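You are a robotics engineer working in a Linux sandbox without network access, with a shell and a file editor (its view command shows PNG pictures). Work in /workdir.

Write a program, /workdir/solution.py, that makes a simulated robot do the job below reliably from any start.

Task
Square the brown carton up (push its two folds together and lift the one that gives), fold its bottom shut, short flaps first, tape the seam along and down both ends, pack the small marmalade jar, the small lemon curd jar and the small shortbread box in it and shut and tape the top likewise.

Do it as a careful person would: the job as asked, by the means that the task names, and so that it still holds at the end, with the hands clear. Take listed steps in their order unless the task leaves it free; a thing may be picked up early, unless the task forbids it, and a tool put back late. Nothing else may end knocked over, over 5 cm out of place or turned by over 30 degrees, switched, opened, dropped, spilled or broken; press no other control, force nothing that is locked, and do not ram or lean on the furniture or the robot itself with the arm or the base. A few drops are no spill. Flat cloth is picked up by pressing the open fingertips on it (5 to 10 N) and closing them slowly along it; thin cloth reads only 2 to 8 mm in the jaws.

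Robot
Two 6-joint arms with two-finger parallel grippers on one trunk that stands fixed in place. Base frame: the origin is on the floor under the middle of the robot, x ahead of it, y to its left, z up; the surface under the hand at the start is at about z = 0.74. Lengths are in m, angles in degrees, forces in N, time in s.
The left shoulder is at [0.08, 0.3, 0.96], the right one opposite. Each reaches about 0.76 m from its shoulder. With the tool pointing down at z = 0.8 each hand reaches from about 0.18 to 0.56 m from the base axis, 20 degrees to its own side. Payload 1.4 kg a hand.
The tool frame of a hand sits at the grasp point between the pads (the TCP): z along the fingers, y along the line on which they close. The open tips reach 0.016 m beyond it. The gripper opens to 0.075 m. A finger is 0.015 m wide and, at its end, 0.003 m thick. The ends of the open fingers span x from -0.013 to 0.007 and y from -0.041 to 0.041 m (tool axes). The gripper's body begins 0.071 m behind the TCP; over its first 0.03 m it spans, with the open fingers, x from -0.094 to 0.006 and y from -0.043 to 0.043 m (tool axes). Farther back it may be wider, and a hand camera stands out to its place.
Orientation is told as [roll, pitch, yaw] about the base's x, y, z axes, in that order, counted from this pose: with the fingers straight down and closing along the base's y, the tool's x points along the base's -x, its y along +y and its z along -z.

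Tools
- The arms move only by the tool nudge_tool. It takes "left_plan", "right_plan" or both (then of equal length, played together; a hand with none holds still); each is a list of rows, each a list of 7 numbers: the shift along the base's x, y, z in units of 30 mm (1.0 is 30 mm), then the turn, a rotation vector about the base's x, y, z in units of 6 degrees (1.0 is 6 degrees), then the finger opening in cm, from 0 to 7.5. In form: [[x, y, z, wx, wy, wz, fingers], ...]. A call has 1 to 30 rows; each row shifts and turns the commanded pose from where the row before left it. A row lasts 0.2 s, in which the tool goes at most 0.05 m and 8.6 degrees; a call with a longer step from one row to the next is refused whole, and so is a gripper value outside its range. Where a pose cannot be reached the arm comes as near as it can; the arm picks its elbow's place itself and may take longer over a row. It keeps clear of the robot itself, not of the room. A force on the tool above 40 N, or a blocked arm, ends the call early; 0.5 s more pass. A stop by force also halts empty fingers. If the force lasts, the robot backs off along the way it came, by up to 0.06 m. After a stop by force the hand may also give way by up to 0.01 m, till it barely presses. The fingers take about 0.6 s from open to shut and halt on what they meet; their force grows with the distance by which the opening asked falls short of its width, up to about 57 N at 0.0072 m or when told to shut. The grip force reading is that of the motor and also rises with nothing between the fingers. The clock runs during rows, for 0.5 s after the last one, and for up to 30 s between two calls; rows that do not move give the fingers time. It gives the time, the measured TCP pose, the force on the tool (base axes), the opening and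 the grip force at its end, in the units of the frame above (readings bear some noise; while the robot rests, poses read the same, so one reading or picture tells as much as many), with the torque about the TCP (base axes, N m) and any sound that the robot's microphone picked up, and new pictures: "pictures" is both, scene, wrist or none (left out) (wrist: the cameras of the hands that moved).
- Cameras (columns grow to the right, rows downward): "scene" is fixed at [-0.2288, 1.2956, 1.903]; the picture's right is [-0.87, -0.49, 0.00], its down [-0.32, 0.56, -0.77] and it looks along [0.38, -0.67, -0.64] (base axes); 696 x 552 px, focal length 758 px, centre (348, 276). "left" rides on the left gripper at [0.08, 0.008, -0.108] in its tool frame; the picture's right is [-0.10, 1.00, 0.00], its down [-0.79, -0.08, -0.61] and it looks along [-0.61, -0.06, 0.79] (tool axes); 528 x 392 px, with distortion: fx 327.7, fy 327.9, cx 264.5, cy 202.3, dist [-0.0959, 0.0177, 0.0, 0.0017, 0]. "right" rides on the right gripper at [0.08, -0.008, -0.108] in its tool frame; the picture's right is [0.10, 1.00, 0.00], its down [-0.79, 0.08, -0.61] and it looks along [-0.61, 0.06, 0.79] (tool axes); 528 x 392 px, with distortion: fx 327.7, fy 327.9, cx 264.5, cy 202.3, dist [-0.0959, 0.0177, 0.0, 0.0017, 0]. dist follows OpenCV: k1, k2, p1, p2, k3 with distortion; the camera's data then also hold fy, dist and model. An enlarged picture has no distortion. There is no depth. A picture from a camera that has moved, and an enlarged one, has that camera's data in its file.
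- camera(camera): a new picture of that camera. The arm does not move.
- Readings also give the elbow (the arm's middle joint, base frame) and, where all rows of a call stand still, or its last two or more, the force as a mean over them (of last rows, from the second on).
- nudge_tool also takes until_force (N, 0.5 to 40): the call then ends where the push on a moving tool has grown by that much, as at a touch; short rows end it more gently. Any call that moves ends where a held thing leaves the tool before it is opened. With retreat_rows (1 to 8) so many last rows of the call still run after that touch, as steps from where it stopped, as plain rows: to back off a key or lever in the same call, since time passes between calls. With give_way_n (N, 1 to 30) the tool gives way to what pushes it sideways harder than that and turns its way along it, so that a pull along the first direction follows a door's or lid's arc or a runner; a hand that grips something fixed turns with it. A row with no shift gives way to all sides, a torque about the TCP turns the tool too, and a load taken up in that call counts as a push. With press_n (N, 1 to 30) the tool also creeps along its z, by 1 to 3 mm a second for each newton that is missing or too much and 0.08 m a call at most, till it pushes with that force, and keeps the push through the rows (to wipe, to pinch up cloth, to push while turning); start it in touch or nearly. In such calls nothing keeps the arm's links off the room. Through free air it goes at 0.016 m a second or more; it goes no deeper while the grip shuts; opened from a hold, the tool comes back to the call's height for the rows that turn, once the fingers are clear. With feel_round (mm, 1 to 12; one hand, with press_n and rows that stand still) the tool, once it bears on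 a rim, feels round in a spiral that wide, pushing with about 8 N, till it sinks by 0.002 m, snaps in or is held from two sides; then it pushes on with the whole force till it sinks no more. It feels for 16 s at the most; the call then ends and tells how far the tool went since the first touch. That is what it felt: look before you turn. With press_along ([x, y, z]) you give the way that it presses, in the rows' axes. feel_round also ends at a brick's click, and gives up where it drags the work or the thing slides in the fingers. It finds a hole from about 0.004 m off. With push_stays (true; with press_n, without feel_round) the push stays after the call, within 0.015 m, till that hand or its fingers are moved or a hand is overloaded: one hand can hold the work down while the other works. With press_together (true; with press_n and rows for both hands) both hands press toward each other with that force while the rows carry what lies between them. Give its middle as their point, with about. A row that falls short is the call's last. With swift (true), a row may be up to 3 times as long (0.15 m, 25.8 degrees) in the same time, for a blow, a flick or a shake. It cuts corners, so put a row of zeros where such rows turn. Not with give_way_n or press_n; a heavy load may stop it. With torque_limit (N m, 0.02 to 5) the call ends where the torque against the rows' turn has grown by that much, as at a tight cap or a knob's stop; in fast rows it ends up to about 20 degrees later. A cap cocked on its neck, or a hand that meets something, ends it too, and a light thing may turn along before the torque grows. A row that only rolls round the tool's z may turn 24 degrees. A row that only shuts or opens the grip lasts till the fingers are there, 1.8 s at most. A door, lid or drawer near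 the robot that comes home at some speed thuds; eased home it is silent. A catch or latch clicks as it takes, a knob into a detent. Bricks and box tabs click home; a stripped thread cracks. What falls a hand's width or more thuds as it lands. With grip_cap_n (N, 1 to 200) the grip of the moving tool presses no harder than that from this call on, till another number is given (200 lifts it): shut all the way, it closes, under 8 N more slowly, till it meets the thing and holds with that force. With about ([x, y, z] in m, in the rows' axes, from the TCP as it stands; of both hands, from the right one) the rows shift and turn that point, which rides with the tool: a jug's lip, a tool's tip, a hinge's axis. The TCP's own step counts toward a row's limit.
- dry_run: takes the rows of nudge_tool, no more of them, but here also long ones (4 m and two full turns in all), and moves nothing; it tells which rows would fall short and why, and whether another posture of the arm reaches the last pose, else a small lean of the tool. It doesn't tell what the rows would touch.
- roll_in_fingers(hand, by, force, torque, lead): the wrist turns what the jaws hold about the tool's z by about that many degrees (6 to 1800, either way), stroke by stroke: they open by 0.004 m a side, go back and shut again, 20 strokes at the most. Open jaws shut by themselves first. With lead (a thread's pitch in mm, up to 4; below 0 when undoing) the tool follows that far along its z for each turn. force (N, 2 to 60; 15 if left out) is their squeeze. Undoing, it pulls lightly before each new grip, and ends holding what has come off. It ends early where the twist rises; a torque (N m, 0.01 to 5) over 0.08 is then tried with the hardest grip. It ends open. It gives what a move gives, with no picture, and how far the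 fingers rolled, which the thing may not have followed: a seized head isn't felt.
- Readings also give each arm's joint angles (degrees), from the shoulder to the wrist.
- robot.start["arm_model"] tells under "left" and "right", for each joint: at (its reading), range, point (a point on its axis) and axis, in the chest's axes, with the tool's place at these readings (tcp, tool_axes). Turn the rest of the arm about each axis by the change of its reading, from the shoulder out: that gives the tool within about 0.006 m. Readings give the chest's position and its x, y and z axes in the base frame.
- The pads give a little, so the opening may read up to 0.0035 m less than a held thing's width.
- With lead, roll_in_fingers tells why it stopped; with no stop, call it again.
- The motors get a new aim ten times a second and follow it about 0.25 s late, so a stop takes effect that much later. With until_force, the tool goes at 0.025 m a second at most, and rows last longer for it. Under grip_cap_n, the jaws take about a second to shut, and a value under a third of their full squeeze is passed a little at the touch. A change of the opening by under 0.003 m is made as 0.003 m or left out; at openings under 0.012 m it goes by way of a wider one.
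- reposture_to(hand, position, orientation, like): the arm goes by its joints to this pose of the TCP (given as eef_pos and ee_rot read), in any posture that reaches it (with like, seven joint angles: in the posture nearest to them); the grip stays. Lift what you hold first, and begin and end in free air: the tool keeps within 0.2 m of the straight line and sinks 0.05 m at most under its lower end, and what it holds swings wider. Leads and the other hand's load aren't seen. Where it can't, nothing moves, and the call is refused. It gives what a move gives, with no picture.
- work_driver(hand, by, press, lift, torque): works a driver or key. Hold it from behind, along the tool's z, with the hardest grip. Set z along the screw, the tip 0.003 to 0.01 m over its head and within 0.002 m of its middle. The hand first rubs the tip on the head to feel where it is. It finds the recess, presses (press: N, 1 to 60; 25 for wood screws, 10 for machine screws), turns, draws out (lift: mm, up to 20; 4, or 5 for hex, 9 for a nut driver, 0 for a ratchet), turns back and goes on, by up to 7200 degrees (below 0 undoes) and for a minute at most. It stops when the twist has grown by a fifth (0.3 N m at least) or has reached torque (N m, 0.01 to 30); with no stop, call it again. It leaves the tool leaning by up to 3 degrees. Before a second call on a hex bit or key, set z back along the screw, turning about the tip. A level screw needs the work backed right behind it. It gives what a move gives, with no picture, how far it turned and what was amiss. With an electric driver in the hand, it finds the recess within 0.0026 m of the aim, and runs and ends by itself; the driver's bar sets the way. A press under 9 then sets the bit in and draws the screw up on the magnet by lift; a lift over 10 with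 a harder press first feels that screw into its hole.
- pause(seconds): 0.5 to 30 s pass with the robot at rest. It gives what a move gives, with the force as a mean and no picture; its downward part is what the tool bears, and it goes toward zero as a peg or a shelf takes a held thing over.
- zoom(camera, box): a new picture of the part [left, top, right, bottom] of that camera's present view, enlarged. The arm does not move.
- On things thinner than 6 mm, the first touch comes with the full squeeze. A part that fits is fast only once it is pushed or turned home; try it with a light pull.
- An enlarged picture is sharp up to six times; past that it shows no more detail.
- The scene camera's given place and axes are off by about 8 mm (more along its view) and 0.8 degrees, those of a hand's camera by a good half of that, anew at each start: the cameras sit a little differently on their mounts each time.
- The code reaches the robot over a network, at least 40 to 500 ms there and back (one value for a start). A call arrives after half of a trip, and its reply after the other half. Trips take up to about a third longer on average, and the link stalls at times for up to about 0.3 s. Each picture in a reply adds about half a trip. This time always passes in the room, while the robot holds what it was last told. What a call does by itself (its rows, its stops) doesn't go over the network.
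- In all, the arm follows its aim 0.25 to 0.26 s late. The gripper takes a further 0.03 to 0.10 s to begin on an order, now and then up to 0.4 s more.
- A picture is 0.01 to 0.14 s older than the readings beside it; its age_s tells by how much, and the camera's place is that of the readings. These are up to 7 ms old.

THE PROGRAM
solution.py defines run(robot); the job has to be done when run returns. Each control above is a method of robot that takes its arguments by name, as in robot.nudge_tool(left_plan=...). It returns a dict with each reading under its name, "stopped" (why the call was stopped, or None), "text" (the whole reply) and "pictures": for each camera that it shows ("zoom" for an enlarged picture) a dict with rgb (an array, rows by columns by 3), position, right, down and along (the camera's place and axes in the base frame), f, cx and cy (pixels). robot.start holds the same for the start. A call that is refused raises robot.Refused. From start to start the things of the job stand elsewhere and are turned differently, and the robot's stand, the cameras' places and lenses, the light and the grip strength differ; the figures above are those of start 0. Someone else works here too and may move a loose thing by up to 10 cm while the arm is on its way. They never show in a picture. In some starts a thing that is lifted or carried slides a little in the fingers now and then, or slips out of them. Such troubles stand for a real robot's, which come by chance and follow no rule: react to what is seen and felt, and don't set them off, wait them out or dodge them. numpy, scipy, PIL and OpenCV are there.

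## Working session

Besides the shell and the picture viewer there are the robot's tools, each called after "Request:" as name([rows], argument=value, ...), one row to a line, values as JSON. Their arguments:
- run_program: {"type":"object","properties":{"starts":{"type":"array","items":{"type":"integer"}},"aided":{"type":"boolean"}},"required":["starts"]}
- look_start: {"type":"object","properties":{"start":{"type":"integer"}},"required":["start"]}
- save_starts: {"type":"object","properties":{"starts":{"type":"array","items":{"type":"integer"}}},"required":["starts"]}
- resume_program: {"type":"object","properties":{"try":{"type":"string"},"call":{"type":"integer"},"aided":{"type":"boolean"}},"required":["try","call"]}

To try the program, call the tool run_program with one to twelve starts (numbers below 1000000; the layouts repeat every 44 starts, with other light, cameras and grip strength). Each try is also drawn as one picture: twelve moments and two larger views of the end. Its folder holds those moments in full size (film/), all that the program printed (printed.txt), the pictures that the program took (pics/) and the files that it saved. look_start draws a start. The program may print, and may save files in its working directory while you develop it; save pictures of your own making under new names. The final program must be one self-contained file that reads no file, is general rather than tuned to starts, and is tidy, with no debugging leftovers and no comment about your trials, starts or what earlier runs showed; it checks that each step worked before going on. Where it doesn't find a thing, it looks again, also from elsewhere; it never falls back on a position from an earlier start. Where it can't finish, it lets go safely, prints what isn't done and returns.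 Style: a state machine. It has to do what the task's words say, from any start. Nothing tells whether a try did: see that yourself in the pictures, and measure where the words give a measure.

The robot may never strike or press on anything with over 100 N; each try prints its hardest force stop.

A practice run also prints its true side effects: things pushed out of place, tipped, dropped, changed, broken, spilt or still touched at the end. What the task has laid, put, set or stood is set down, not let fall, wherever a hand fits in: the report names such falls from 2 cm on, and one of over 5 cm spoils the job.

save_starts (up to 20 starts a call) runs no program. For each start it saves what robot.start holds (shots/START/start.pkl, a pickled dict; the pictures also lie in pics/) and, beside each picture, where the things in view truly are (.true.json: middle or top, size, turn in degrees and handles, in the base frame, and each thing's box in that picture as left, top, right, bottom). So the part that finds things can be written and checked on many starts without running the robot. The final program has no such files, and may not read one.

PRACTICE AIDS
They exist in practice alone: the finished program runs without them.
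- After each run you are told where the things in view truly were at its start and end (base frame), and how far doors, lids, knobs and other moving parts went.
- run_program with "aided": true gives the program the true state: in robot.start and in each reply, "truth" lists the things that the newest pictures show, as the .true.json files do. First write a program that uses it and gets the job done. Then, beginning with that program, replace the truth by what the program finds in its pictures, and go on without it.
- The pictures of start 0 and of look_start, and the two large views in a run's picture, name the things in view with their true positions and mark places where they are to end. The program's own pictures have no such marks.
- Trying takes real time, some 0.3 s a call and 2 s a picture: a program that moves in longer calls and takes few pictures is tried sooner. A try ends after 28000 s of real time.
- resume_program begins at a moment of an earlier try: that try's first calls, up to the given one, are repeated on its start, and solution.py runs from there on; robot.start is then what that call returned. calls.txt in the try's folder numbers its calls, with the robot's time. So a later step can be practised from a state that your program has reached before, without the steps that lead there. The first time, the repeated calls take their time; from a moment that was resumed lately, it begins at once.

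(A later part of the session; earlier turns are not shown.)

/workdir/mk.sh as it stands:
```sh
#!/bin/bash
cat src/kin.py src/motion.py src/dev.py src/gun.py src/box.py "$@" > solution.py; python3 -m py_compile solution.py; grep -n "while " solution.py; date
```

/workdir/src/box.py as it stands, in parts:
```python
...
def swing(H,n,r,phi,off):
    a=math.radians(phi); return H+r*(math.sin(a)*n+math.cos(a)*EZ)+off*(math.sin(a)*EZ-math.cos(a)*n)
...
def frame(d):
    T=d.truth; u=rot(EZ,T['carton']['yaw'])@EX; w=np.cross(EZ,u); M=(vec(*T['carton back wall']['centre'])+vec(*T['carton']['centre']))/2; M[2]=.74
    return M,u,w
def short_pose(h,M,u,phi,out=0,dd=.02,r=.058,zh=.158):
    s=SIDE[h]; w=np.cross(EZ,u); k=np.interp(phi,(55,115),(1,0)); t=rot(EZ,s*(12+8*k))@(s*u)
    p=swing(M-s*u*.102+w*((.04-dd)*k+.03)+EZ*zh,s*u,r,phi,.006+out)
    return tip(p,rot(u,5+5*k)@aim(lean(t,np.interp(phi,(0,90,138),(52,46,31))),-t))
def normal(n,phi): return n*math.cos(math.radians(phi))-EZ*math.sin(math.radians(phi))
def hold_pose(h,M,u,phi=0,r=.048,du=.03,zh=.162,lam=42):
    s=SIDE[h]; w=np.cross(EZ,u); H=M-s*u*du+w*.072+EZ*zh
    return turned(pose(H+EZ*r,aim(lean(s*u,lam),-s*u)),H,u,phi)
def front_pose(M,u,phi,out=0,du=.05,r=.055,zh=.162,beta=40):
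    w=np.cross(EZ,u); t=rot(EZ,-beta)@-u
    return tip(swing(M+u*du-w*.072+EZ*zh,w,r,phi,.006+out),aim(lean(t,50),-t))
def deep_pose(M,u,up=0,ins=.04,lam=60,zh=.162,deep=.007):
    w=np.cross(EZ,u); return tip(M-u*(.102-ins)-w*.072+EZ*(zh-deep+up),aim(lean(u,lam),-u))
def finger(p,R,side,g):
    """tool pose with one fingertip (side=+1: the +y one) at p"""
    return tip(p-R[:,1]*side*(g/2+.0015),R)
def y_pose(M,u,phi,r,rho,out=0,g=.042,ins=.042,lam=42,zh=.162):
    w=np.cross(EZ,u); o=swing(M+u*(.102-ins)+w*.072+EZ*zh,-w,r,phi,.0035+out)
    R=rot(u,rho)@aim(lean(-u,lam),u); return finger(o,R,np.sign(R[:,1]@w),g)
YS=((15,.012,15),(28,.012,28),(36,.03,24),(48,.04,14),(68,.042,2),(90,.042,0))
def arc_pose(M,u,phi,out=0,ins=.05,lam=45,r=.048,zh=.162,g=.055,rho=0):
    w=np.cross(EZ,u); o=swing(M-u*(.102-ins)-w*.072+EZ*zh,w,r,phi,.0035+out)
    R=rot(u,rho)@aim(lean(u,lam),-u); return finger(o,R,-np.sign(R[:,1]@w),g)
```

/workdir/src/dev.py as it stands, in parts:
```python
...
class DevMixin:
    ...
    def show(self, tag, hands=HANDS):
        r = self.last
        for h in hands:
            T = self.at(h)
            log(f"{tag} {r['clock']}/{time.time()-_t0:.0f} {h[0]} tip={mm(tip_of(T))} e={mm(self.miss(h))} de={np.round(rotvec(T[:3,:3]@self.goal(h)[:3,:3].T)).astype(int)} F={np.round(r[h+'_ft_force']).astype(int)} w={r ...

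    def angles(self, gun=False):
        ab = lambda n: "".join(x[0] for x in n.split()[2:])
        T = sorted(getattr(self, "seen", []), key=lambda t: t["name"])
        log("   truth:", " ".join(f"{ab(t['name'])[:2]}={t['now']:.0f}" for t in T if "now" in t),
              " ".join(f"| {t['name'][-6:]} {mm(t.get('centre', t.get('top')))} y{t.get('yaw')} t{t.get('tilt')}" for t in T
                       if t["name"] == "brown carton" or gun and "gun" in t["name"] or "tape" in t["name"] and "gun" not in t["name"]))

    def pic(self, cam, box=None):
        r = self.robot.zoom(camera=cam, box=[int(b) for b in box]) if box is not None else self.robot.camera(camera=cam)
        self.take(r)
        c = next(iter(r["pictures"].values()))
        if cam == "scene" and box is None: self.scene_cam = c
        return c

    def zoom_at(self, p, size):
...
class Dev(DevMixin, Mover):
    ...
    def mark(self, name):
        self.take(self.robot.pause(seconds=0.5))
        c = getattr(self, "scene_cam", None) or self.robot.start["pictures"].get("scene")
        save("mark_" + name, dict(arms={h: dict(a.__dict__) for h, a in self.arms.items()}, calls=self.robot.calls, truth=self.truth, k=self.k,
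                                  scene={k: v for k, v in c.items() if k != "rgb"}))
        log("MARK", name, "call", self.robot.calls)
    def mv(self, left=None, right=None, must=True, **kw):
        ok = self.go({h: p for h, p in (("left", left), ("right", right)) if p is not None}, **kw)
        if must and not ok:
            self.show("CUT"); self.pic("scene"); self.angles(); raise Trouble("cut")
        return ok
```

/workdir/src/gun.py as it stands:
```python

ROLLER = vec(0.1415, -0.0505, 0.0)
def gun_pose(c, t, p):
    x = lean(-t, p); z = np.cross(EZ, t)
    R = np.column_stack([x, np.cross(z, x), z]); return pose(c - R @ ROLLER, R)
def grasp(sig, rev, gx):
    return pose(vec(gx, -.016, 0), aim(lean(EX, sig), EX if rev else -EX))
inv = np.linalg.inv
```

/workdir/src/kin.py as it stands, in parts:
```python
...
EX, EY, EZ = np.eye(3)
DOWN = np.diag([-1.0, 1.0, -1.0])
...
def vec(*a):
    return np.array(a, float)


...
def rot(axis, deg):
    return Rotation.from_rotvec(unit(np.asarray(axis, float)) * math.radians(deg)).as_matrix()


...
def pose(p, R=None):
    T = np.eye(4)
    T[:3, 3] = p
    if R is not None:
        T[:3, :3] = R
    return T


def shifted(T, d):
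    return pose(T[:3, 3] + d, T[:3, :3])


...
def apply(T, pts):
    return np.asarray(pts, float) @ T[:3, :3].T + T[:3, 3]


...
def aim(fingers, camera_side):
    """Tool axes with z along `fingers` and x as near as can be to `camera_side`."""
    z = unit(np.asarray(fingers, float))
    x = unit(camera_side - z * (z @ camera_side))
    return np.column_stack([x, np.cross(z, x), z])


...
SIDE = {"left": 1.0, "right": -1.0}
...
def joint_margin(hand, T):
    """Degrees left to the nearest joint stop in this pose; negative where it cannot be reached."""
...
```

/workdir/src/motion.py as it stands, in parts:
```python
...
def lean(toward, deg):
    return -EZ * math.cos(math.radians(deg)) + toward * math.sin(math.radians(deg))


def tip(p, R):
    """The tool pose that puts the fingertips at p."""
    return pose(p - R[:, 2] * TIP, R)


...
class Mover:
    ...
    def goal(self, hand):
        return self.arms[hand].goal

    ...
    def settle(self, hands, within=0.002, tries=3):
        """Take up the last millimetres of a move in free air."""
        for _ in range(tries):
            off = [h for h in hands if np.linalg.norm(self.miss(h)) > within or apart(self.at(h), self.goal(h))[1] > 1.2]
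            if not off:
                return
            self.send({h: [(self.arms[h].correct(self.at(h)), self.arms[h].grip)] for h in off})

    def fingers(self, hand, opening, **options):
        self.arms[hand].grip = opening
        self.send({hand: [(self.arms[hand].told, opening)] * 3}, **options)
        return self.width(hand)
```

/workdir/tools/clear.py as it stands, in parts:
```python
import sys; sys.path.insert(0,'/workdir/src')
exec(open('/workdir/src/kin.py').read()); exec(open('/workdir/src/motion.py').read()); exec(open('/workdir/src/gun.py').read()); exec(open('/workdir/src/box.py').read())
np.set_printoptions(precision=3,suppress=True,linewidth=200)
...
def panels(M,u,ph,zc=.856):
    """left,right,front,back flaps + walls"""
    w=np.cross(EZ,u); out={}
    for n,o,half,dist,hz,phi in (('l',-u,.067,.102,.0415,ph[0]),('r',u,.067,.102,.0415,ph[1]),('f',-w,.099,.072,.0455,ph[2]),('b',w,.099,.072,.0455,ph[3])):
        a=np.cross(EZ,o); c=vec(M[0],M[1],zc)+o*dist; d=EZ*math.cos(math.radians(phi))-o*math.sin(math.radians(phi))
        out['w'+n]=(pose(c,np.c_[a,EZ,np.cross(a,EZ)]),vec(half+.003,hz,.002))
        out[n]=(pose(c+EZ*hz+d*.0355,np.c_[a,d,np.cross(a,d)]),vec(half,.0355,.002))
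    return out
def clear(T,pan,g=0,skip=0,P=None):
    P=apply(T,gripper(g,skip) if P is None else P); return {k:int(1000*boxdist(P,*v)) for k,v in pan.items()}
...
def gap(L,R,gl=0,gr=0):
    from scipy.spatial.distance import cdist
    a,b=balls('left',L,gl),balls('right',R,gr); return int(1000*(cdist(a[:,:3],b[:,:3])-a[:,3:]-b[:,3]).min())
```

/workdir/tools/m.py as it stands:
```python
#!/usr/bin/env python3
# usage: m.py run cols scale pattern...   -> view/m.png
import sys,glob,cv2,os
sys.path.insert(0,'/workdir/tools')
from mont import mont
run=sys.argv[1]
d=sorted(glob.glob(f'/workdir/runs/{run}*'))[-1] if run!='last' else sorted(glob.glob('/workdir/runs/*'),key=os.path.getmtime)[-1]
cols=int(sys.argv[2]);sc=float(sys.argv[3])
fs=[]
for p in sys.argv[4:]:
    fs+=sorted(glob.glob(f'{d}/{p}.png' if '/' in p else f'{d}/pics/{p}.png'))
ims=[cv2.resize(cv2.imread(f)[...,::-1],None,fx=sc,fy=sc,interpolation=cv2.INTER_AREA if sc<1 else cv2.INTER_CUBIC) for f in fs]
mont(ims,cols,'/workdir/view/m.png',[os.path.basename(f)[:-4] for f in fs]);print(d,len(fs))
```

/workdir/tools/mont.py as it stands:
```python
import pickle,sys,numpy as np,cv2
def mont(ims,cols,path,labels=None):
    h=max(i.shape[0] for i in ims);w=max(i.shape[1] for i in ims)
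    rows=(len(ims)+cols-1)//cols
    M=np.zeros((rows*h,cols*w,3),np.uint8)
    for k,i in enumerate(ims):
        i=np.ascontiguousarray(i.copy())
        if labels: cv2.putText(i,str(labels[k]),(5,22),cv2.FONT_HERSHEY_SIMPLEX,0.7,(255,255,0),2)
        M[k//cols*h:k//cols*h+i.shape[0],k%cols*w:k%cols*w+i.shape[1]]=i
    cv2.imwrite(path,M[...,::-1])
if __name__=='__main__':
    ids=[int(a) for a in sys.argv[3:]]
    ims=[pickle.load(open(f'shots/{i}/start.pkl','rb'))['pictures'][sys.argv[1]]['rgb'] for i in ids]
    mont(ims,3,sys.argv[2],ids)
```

```bash
cd /workdir && cat > exp/g4.py <<'E'
def run(robot):
    d=Dev(robot,('036','y0')); l=['left']; r=['right']; M,u=d.k['M'],d.k['u']; w=np.cross(EZ,u)
    def look(tag): d.show(tag); d.zoom_at(M+EZ*.15,.45); d.angles()
    Y=lambda *a,**k: y_pose(M,u,*a,**k)
    L=shifted(deep_pose(M,u),w*.003); d.mv(left=L,grip=1.6,rest=1); d.mv(left=(shifted(L,-EZ*.004),-EZ*6),rest=1); d.fingers('left',0); look('deep')
    d.mv(left=(L,w*2-EZ*3),right=[(Y(*s),-EZ*3-w*2) for s in YS[:2]],step=.008); look('Y28')
    if d.truth['carton back bottom flap']['now']<17: return
    d.mv(left=[(L,w*k-EZ*3) for k in (4,4,3,0)],right=[(Y(*s),5*normal(-w,s[0])) for s in YS[2:]],step=.008); look('Y90')
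    d.mv(right=[(Y(90,.042,-6),-EZ*7,4.2),(Y(90,.042,-6,g=.02),-EZ*7,2),(Y(90,.042,-3,g=0),-EZ*8,0)],step=.005); look('shut')
    A=lambda *a,**k: arc_pose(M,u,*a,**k)
    d.mv(left=L,grip=3,rest=2); d.mv(left=[(shifted(L,EZ*.02),0*EZ,4),(A(0,.008),0*EZ,5.5)],step=.015)
    d.mv(left=[(A(a),normal(w,a)*(1+a/13)) for a in (0,15,30,45,60,75,90)],step=.012); look('A90')
    G=d.goal('right'); d.mv(right=[shifted(G,EZ*.03),pose(vec(.42,-.3,.95),aim(lean(EX,20),-EX))]); look('one'); d.k.update(zip('Muw',frame(d))); d.mark('shut')
    if d.truth['carton front bottom flap']['now']<70: return
    g=d.truth['red tape gun']; G0=pose(vec(*g['centre']),rot(EZ,g['yaw']))
    N=grasp(0,0,-.08); V=grasp(15,1,-.045); a=d.arms['right']
    up=lambda T,z=0.08: shifted(T,EZ*z)
    d.mv(right=[up(G0@N,.15),up(G0@N,.05)],grip=6,free=True,step=.045,deg=8); d.settle(r,.003,1); d.mv(right=G0@N,step=0.02); d.fingers('right',0)
    a.load=4.5; a.load_point=apply(inv(N),vec(-.02,0,0)); G1=pose(vec(.40,-.375,.769),rot(EZ,-95))
    d.mv(right=[up(G0@N,.06),up(G1@N,.06),G1@N],step=0.02,deg=7); a.load=0; d.mv(right=G1@N); d.fingers('right',6)
    d.mv(right=up(G1@N,.08)); d.zoom_at(G1[:3,3],.5); d.angles(1)
    g=d.truth['red tape gun']; G1=pose(vec(*g['centre']),rot(EZ,g['yaw']))
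    T=up(G1@V,.08); d.mv(right=[pose(T[:3,3],DOWN),T,up(G1@V,.05)],deg=8,free=True); d.settle(r); d.mv(right=G1@V,step=0.015); d.settle(r); d.fingers('right',0); d.show('rev',r)
    a.load=4.5; a.load_point=apply(inv(V),vec(-.02,0,0)); a.push_point=apply(inv(V),ROLLER)
    d.mv(right=up(G1@V,.12),step=0.02); d.pic('scene'); d.angles(1)
    d.k.update(V=V,G1=G1); d.mark('armed')
E
./mk.sh exp/g4.py
```

```text
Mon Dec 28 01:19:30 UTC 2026
```

Request:
resume_program(try="036_start17", call=105, aided=true)

```text
start 17: the program ran to its end; ended at 158 s after 6 calls; force stops 0; side effects: gr carton is still touched; gr carton right bottom is still touched; gr carton front bottom is still touched; gr carton left bottom is still touched; gr carton back bottom is still touched; picture: runs/037_start17/film.png
truly, at the start (base frame, m): brown carton middle [0.421, 0.073, 0.742], turned -95.0 degrees; small marmalade jar middle [0.397, 0.376, 0.771], turned 36.0 degrees; brown carton inside top [0.382, 0.076, 0.813], turned -95.0 degrees; small lemon curd jar middle [0.524, 0.442, 0.771], turned 104.0 degrees; small shortbread box middle [0.574, -0.13, 0.76], turned 68.0 degrees; brown carton back bottom flap middle [0.329, -0.06, 0.751], turned to 0.0 degrees (shut 90.0, open 0.0); brown carton left bottom flap middle [0.346, 0.109, 0.748], turned to 0.0 degrees (shut 90.0, open 0.0); brown carton back wall middle [0.41, -0.067, 0.751], turned to 178.0 degrees (shut 90.0, open 0.0); brown carton front bottom flap middle [0.34, 0.079, 0.742], turned to 0.0 degrees (shut 90.0, open 0.0); brown carton left wall middle [0.424, 0.103, 0.748], turned to 2.0 degrees (shut 90.0, open 0.0); brown carton back top flap middle [0.491, -0.073, 0.751],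 turned to 0.0 degrees (shut 90.0, open 0.0); brown carton left top flap middle [0.501, 0.097, 0.748], turned to 0.0 degrees (shut 90.0, open 0.0); brown carton front top flap middle [0.502, 0.066, 0.742], turned to 0.0 degrees (shut 90.0, open 0.0); red tape gun middle [0.532, -0.289, 0.769], turned 3.0 degrees
truly, at the end (base frame, m): brown carton middle [0.325, -0.079, 0.856], turned -74.0 degrees; small marmalade jar middle [0.397, 0.376, 0.771], turned 36.0 degrees; brown carton inside top [0.391, -0.06, 0.901], turned -74.0 degrees; small lemon curd jar middle [0.524, 0.442, 0.771], turned 104.0 degrees; small shortbread box middle [0.574, -0.13, 0.76], turned 68.0 degrees; brown carton right bottom flap middle [0.409, -0.125, 0.887], turned to 115.9 degrees (shut 90.0, open 0.0); brown carton front bottom flap middle [0.321, -0.081, 0.938], turned to 3.3 degrees (shut 90.0, open 0.0); brown carton left bottom flap middle [0.373, 0.006, 0.906], turned to 86.3 degrees (shut 90.0, open 0.0); brown carton back bottom flap middle [0.446, -0.039, 0.946], turned to 15.4 degrees (shut 90.0, open 0.0); brown carton right wall middle [0.422, -0.155, 0.861], turned to 92.0 degrees (shut 90.0, open 0.0); brown carton back wall middle [0.461, -0.035, 0.867], turned to 88.0 degrees (shut 90.0, open 0.0); brown carton left wall middle [0.365, 0.041, 0.863], turned to 92.0 degrees (shut 90.0, open 0.0); brown carton right top flap middle [0.427, -0.153, 0.784], turned to -0.0 degrees (shut 90.0, open 0.0); brown carton front top flap middle [0.333, -0.076, 0.776], turned to 3.4 degrees (shut 90.0, open 0.0); brown carton left top flap middle [0.37, 0.043, 0.785], turned to 0.0 degrees (shut 90.0, open 0.0); brown carton back top flap middle [0.466, -0.033, 0.786], turned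 to 1.1 degrees (shut 90.0, open 0.0)
truly, parts that move: brown carton back bottom flap turns from 90 (shut) to 0 (open) degrees: 0 at the start, -2.3 to 15.8 on the way, 15.4 at the end; brown carton left bottom flap turns from 90 (shut) to 0 (open) degrees: 0 at the start, 0 to 86.3 on the way, 86.3 at the end; brown carton back wall turns from 90 (shut) to 0 (open) degrees: 178 at the start, 87.7 to 178 on the way, 88 at the end; brown carton front bottom flap turns from 90 (shut) to 0 (open) degrees: 0 at the start, -1.5 to 3.3 on the way, 3.3 at the end; brown carton left wall turns from 90 (shut) to 0 (open) degrees: 2 at the start, 2 to 92.3 on the way, 92 at the end; brown carton back top flap turns from 90 (shut) to 0 (open) degrees: 0 at the start, 0 to 2.5 on the way, 1.1 at the end; brown carton left top flap turns from 90 (shut) to 0 (open) degrees: 0 at the start, 0 to 0 on the way, 0 at the end; brown carton front top flap turns from 90 (shut) to 0 (open) degrees: 0 at the start, 0 to 3.5 on the way, 3.4 at the end
```

```bash
cd /workdir && ./L | cut -c1-220; tools/m.py last 4 0.5 '*zoom*' '*scene*'
```

```text
deep 154.9/76 l tip=[310 -25 894] e=[ 0 -3  3] de=[ 0 -1 -2] F=[-1 -2  9] w=2.7
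deep 154.9/76 r tip=[495 -85 894] e=[  2  -2 -14] de=[-1  0  0] F=[-3  0  6] w=41.8
   truth: bb=-2 bt=1 bw=88 fb=-2 ft=4 lb=86 lt=0 lw=92 rb=108 rt=-0 rw=92 | carton [331 -79 856] y-71.0 t90
Y28 157.3/84 l tip=[305 -25 896] e=[-5 -2  1] de=[ 0  0 -4] F=[-1 -1 -4] w=2.7
Y28 157.3/84 r tip=[465 -98 903] e=[ 1 -4 -1] de=[-1  0 -1] F=[11  2  3] w=42.2
   truth: bb=16 bt=1 bw=88 fb=3 ft=3 lb=86 lt=0 lw=92 rb=116 rt=-0 rw=92 | carton [325 -79 856] y-74.0 t86
/workdir/runs/037_start17 2
```

View /workdir/view/m.png

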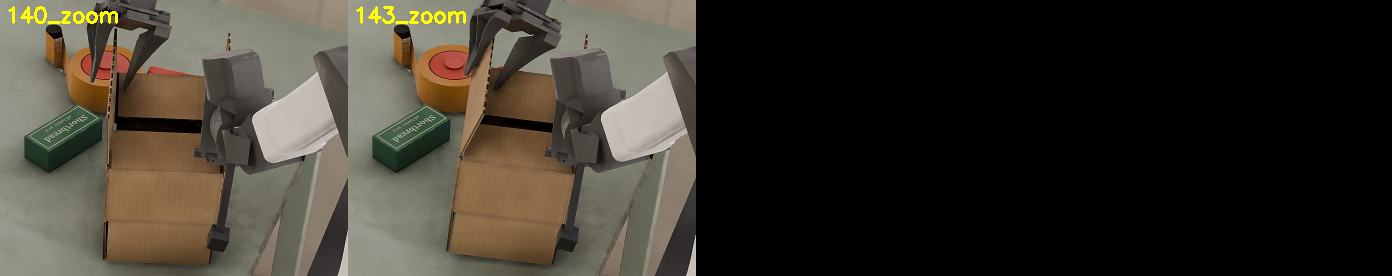

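```bash
cd /workdir && sed -i "/now'\]<17/d; s/d.fingers('left',0); look('deep')/d.fingers('left',0)/; s/step=.008); look('Y28')/step=.008)/; s/w\*k-EZ\*3) for k in (4,4,3,0)/w*k-EZ*3) for k in (6,6,4,1)/; s/left=(L,w\*2-EZ\*3)/left=(L,w*4-EZ*3)/" exp/g4.py && sed -i "s/look('Y90')/look('Y90')\n    if d.truth['carton back bottom flap']['now']<60: return/" exp/g4.py && ./mk.sh exp/g4.py
```

```text
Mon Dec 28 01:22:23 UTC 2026
```

Request:
resume_program(try="036_start17", call=105, aided=true)

```text
start 17: the program ran to its end; ended at 160 s after 6 calls; force stops 0; side effects: gr carton is still touched; gr carton back bottom is still touched; gr carton right bottom is still touched; gr carton front bottom is still touched; gr carton left bottom is still touched; picture: runs/038_start17/film.png
truly, at the start (base frame, m): brown carton middle [0.421, 0.073, 0.742], turned -95.0 degrees; small marmalade jar middle [0.397, 0.376, 0.771], turned 36.0 degrees; brown carton inside top [0.382, 0.076, 0.813], turned -95.0 degrees; small lemon curd jar middle [0.524, 0.442, 0.771], turned 104.0 degrees; small shortbread box middle [0.574, -0.13, 0.76], turned 68.0 degrees; brown carton back bottom flap middle [0.329, -0.06, 0.751], turned to 0.0 degrees (shut 90.0, open 0.0); brown carton left bottom flap middle [0.346, 0.109, 0.748], turned to 0.0 degrees (shut 90.0, open 0.0); brown carton back wall middle [0.41, -0.067, 0.751], turned to 178.0 degrees (shut 90.0, open 0.0); brown carton front bottom flap middle [0.34, 0.079, 0.742], turned to 0.0 degrees (shut 90.0, open 0.0); brown carton left wall middle [0.424, 0.103, 0.748], turned to 2.0 degrees (shut 90.0, open 0.0); brown carton back top flap middle [0.491, -0.073, 0.751], turned to 0.0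 degrees (shut 90.0, open 0.0); brown carton left top flap middle [0.501, 0.097, 0.748], turned to 0.0 degrees (shut 90.0, open 0.0); brown carton front top flap middle [0.502, 0.066, 0.742], turned to 0.0 degrees (shut 90.0, open 0.0); red tape gun middle [0.532, -0.289, 0.769], turned 3.0 degrees
truly, at the end (base frame, m): brown carton middle [0.322, -0.08, 0.856], turned -74.0 degrees; small marmalade jar middle [0.397, 0.376, 0.771], turned 36.0 degrees; brown carton inside top [0.39, -0.061, 0.898], turned -74.0 degrees; small lemon curd jar middle [0.524, 0.442, 0.771], turned 104.0 degrees; small shortbread box middle [0.574, -0.13, 0.76], turned 68.0 degrees; brown carton right bottom flap middle [0.406, -0.123, 0.901], turned to 87.4 degrees (shut 90.0, open 0.0); brown carton front bottom flap middle [0.32, -0.081, 0.937], turned to 0.7 degrees (shut 90.0, open 0.0); brown carton left bottom flap middle [0.373, 0.005, 0.904], turned to 84.8 degrees (shut 90.0, open 0.0); brown carton back bottom flap middle [0.453, -0.04, 0.942], turned to 6.3 degrees (shut 90.0, open 0.0); brown carton right wall middle [0.418, -0.157, 0.857], turned to 91.7 degrees (shut 90.0, open 0.0); brown carton left wall middle [0.364, 0.04, 0.859], turned to 91.7 degrees (shut 90.0, open 0.0); brown carton back wall middle [0.459, -0.037, 0.861], turned to 88.3 degrees (shut 90.0, open 0.0); brown carton right top flap middle [0.42, -0.155, 0.78], turned to -0.0 degrees (shut 90.0, open 0.0); brown carton left top flap middle [0.366, 0.041, 0.782], turned to 0.0 degrees (shut 90.0, open 0.0); brown carton back top flap middle [0.461, -0.036, 0.779], turned to 1.2 degrees (shut 90.0, open 0.0); red tape gun middle [0.532, -0.289, 0.769], turned 3.0 degrees
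truly, parts that move: brown carton back bottom flap turns from 90 (shut) to 0 (open) degrees: 0 at the start, -2.3 to 16.5 on the way, 6.3 at the end; brown carton left bottom flap turns from 90 (shut) to 0 (open) degrees: 0 at the start, 0 to 85.1 on the way, 84.8 at the end; brown carton back wall turns from 90 (shut) to 0 (open) degrees: 178 at the start, 87.8 to 178 on the way, 88.3 at the end; brown carton front bottom flap turns from 90 (shut) to 0 (open) degrees: 0 at the start, -1.5 to 3.1 on the way, 0.7 at the end; brown carton left wall turns from 90 (shut) to 0 (open) degrees: 2 at the start, 2 to 92.2 on the way, 91.7 at the end; brown carton back top flap turns from 90 (shut) to 0 (open) degrees: 0 at the start, 0 to 1.2 on the way, 1.2 at the end; brown carton left top flap turns from 90 (shut) to 0 (open) degrees: 0 at the start, 0 to 0 on the way, 0 at the end; brown carton front top flap turns from 90 (shut) to 0 (open) degrees: 0 at the start, 0 to 0 on the way, 0 at the end
```

```bash
cd /workdir && ./L | cut -c1-220; tools/m.py last 4 0.5 '*zoom*' '*scene*'
```

```text
Y90 159.8/28 l tip=[304 -25 897] e=[-6 -3  2] de=[ 0 -1 -4] F=[ 1 -2 -4] w=2.7
Y90 159.8/28 r tip=[ 454 -105  904] e=[29  4 -1] de=[ 1 -7  0] F=[-1  1  5] w=42.5
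   truth: bb=6 bt=1 bw=88 fb=1 lb=85 lt=0 lw=92 rb=87 rt=-0 rw=92 | carton [322 -80 856] y-74.0 t88
/workdir/runs/038_start17 1
```

View /workdir/view/m.png

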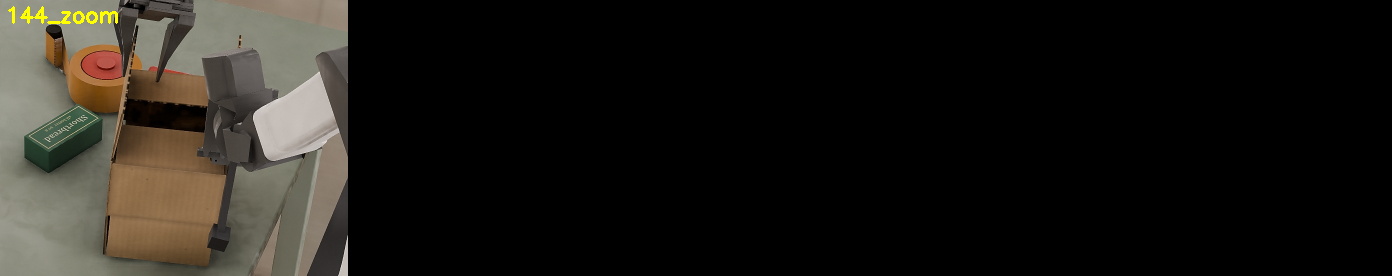

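```bash
cd /workdir && python3 - <<'E'
s=open('src/box.py').read()
a=s.index('def short_pose'); b=s.index('def normal')
s=s[:a]+'''def short_pose(h,M,u,phi,out=0,dd=.02,r=.058,zh=.158):
    s=SIDE[h]; w=np.cross(EZ,u); k=np.interp(phi,(55,115),(1,0)); t=rot(EZ,s*(20*k))@(s*u)
    p=swing(M-s*u*.102+w*((.075-dd)*k-.005)+EZ*zh,s*u,np.interp(phi,(90,140),(r,.05)),phi,np.interp(phi,(120,170),(.006,.009))+out)
    return tip(p,rot(u,10*k+3)@aim(lean(t,np.interp(phi,(0,90,130,172),(52,44,22,0))),-t))
'''+s[b:]
open('src/box.py','w').write(s)
E
cat > /tmp/t.py <<'E'
exec(open('/workdir/tools/clear.py').read())
M=vec(.37,0,.74); u=rot(EZ,-88)@EX; w=np.cross(EZ,u)
for du,lam in ((.06,42),(.07,48)):
  for h,o in (('left','right'),('right','left')):
    H=hold_pose(o,M,u,du=du,lam=lam); s=f'{o} m{joint_margin(o,H):.0f} up{joint_margin(o,shifted(H,-H[:3,2]*.05)):.0f}'
    for p in (0,60,90,115,130,150,172):
        T=short_pose(h,M,u,p); c=clear(T,panels(M,u,(p,0,0,0) if h=='left' else (90,p,0,0)),0,.008); s+=f" | {p} m{joint_margin(h,T):.0f} g{gap(*((T,H) if h=='left' else (H,T)))} w{c['w'+h[0]]} f{c['f']} b{c['b']}"
    print(s)
u=rot(EZ,-72)@EX; M=vec(.37,-.04,.74); K=dict(du=.06,lam=45)
print([(p,round(joint_margin('left',hold_pose('left',M,u,p,**K))),gap(hold_pose('left',M,u,p,**K),front_pose(M,u,90,du=.05))) for p in (0,15,30,45,60)])
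E
python3 /tmp/t.py
```

```text
right m34 up22 | 0 m47 g126 w57 f69 b20 | 60 m52 g66 w48 f40 b21 | 90 m56 g61 w37 f25 b22 | 115 m53 g55 w26 f15 b33 | 130 m47 g30 w21 f14 b33 | 150 m41 g0 w14 f13 b33 | 172 m33 g-19 w6 f14 b34
left m39 up28 | 0 m49 g126 w57 f69 b20 | 60 m55 g66 w48 f40 b21 | 90 m56 g61 w37 f25 b22 | 115 m50 g57 w26 f15 b33 | 130 m46 g33 w21 f14 b33 | 150 m40 g3 w14 f13 b33 | 172 m33 g-18 w6 f14 b34
right m38 up25 | 0 m47 g146 w57 f69 b20 | 60 m52 g86 w48 f40 b21 | 90 m56 g80 w37 f25 b22 | 115 m53 g71 w26 f15 b33 | 130 m47 g49 w21 f14 b33 | 150 m41 g19 w14 f13 b33 | 172 m33 g-2 w6 f14 b34
left m43 up31 | 0 m49 g146 w57 f69 b20 | 60 m55 g86 w48 f40 b21 | 90 m56 g80 w37 f25 b22 | 115 m50 g72 w26 f15 b33 | 130 m46 g52 w21 f14 b33 | 150 m40 g23 w14 f13 b33 | 172 m33 g0 w6 f14 b34
[(0, 59, 96), (15, 61, 71), (30, 49, 56), (45, 38, 56), (60, 29, 63)]
```

```bash
cd /workdir && cat > /tmp/t.py <<'E'
exec(open('/workdir/tools/clear.py').read())
M=vec(.37,0,.74); u=rot(EZ,-88)@EX; w=np.cross(EZ,u)
H=hold_pose('right',M,u,du=.07,lam=48)
def sp(phi,lam,yaw,roll,dw,r=.05,off=.009):
    t=rot(EZ,yaw)@u
    return tip(swing(M-u*.102+w*dw+EZ*.158,u,r,phi,off),rot(u,roll)@aim(lean(t,lam),-t))
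for r in (.05,.035):
 for a in ((0,0,20,.035),(0,0,28,.045),(5,0,20,.035),(8,0,20,.035),(0,20,15,0),(0,-20,20,.045),(0,45,20,0),(0,80,20,-.01),(0,80,30,.0)):
    T=sp(172,*a,r=r); c=clear(T,panels(M,u,(172,0,0,0)),0,.008); print(r,a,round(joint_margin('left',T)),gap(T,H),{k:c[k] for k in ('wl','l','f','b','r')})
E
python3 /tmp/t.py
```

```text
0.05 (0, 0, 20, 0.035) 51 5 {'wl': 6, 'l': 0, 'f': 25, 'b': 18, 'r': 88}
0.05 (0, 0, 28, 0.045) 61 17 {'wl': 6, 'l': 0, 'f': 13, 'b': 20, 'r': 88}
0.05 (5, 0, 20, 0.035) 56 20 {'wl': 1, 'l': 0, 'f': 25, 'b': 18, 'r': 94}
0.05 (8, 0, 20, 0.035) 59 31 {'wl': 0, 'l': -1, 'f': 24, 'b': 18, 'r': 98}
0.05 (0, 20, 15, 0) 45 7 {'wl': 2, 'l': 0, 'f': 1, 'b': 17, 'r': 82}
0.05 (0, -20, 20, 0.045) 51 11 {'wl': 0, 'l': 0, 'f': 10, 'b': 9, 'r': 82}
0.05 (0, 45, 20, 0) 50 17 {'wl': -1, 'l': -1, 'f': 0, 'b': 3, 'r': 87}
0.05 (0, 80, 20, -0.01) 51 40 {'wl': -1, 'l': -1, 'f': 0, 'b': 8, 'r': 125}
0.05 (0, 80, 30, 0.0) 58 53 {'wl': -1, 'l': -1, 'f': -1, 'b': 16, 'r': 125}
0.035 (0, 0, 20, 0.035) 48 5 {'wl': 4, 'l': 0, 'f': 28, 'b': 18, 'r': 90}
0.035 (0, 0, 28, 0.045) 58 15 {'wl': 4, 'l': 0, 'f': 19, 'b': 20, 'r': 90}
0.035 (5, 0, 20, 0.035) 53 23 {'wl': 1, 'l': 0, 'f': 25, 'b': 18, 'r': 96}
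0.035 (8, 0, 20, 0.035) 56 34 {'wl': 0, 'l': 0, 'f': 24, 'b': 18, 'r': 100}
0.035 (0, 20, 15, 0) 42 9 {'wl': 1, 'l': 0, 'f': 1, 'b': 17, 'r': 84}
0.035 (0, -20, 20, 0.045) 50 9 {'wl': 1, 'l': 0, 'f': 10, 'b': 9, 'r': 84}
0.035 (0, 45, 20, 0) 47 21 {'wl': -1, 'l': -1, 'f': 1, 'b': 3, 'r': 89}
0.035 (0, 80, 20, -0.01) 48 44 {'wl': 0, 'l': -1, 'f': 9, 'b': 8, 'r': 127}
0.035 (0, 80, 30, 0.0) 59 57 {'wl': -1, 'l': -1, 'f': 3, 'b': 16, 'r': 127}
```

```bash
cd /workdir && python3 - <<'E'
s=open('src/box.py').read()
a=s.index('def short_pose'); b=s.index('def normal')
s=s[:a]+'''def short_pose(h,M,u,phi,out=0,dd=.02,r=.058,zh=.158,end=.03):
    s=SIDE[h]; w=np.cross(EZ,u); k=np.interp(phi,(55,105),(1,0)); t=rot(EZ,s*(12+8*k))@(s*u)
    p=swing(M-s*u*.102+w*((.07-dd-end)*k+end)+EZ*zh,s*u,r,phi,.006+out)
    return tip(p,rot(u,5+5*k)@aim(lean(t,np.interp(phi,(0,90,138),(52,46,31))),-t))
def straddle(M,u,depth,g,gap=.006,zh=.158,dw=-.022,mu=10):
    w=np.cross(EZ,u); return tip(M-u*(.104+gap-g/2)+w*dw+EZ*(zh-depth),aim(lean(w,mu),-w))
def back_pose(M,u,phi,rho,g,r=.04,ins=.052,lam=45,zh=.162):
    w=np.cross(EZ,u); o=swing(M-u*(.102-ins)+w*.072+EZ*zh,-w,r,phi,.0035)
    R=rot(u,rho)@aim(lean(u,lam),-u); return finger(o,R,np.sign(R[:,1]@w),g)
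'''+s[b:]
open('src/box.py','w').write(s)
E
cat > /tmp/t.py <<'E'
exec(open('/workdir/tools/clear.py').read())
M=vec(.37,-.01,.74); u=rot(EZ,-85)@EX; w=np.cross(EZ,u)
for dep,g,ph in ((-.09,.06,60),(-.045,.06,60),(.02,.06,110),(.038,.06,125),(.038,.01,172)):
    T=straddle(M,u,dep,g); print(dep,round(joint_margin('left',T)),clear(T,panels(M,u,(ph,0,0,0)),g))
u=rot(EZ,-72)@EX; M=vec(.37,-.04,.74); K=dict(du=.06,lam=45)
S=short_pose('right',M,u,103,dd=.06,end=-.01)
print(clear(S,panels(M,u,(90,103,0,40)),0,.008),[gap(hold_pose('left',M,u,p,**K),S) for p in (0,20,40)])
print([gap(hold_pose('left',M,u,40,**K),front_pose(M,u,p,du=.06)) for p in (0,30,60,90)],clear(hold_pose('left',M,u,40,**K),panels(M,u,(90,90,0,40)),.004),clear(hold_pose('left',M,u,40,**K),panels(M,u,(90,90,25,40)),.004))
for a in ((40,40,.004),(45,30,.025),(60,15,.045),(75,5,.055),(90,0,.06)):
    T=back_pose(M,u,*a); print(a,gap(T,front_pose(M,u,90,du=.06),a[2]),clear(T,panels(M,u,(90,90,90,a[0])),a[2]))
E
python3 /tmp/t.py
```

```text
-0.09 9 {'wl': 89, 'l': 52, 'wr': 171, 'r': 146, 'wf': 94, 'f': 43, 'wb': 122, 'b': 81}
-0.045 20 {'wl': 44, 'l': 8, 'wr': 153, 'r': 132, 'wf': 57, 'f': 35, 'wb': 95, 'b': 49}
0.02 34 {'wl': 6, 'l': -1, 'wr': 134, 'r': 125, 'wf': 36, 'f': 24, 'wb': 54, 'b': 7}
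0.038 38 {'wl': 6, 'l': -1, 'wr': 129, 'r': 125, 'wf': 33, 'f': 13, 'wb': 39, 'b': 7}
0.038 40 {'wl': 0, 'l': -1, 'wr': 164, 'r': 159, 'wf': 33, 'f': 13, 'wb': 39, 'b': 7}
{'wl': 138, 'l': 69, 'wr': 28, 'r': 2, 'wf': 36, 'f': -1, 'wb': 68, 'b': 5} [81, 56, 42]
[93, 82, 74, 66] {'wl': 41, 'l': 23, 'wr': 148, 'r': 81, 'wf': 64, 'f': 18, 'wb': 30, 'b': 0} {'wl': 41, 'l': 23, 'wr': 148, 'r': 81, 'wf': 64, 'f': 0, 'wb': 30, 'b': 0}
(40, 40, 0.004) 67 {'wl': 44, 'l': 26, 'wr': 149, 'r': 83, 'wf': 64, 'f': 39, 'wb': 34, 'b': 0}
(45, 30, 0.025) 66 {'wl': 38, 'l': 14, 'wr': 147, 'r': 79, 'wf': 60, 'f': 22, 'wb': 34, 'b': 0}
(60, 15, 0.045) 64 {'wl': 37, 'l': 7, 'wr': 146, 'r': 78, 'wf': 53, 'f': 3, 'wb': 34, 'b': -1}
(75, 5, 0.055) 63 {'wl': 37, 'l': 6, 'wr': 146, 'r': 78, 'wf': 42, 'f': 2, 'wb': 35, 'b': -1}
(90, 0, 0.06) 64 {'wl': 34, 'l': 1, 'wr': 146, 'r': 77, 'wf': 34, 'f': -1, 'wb': 33, 'b': -1}
```

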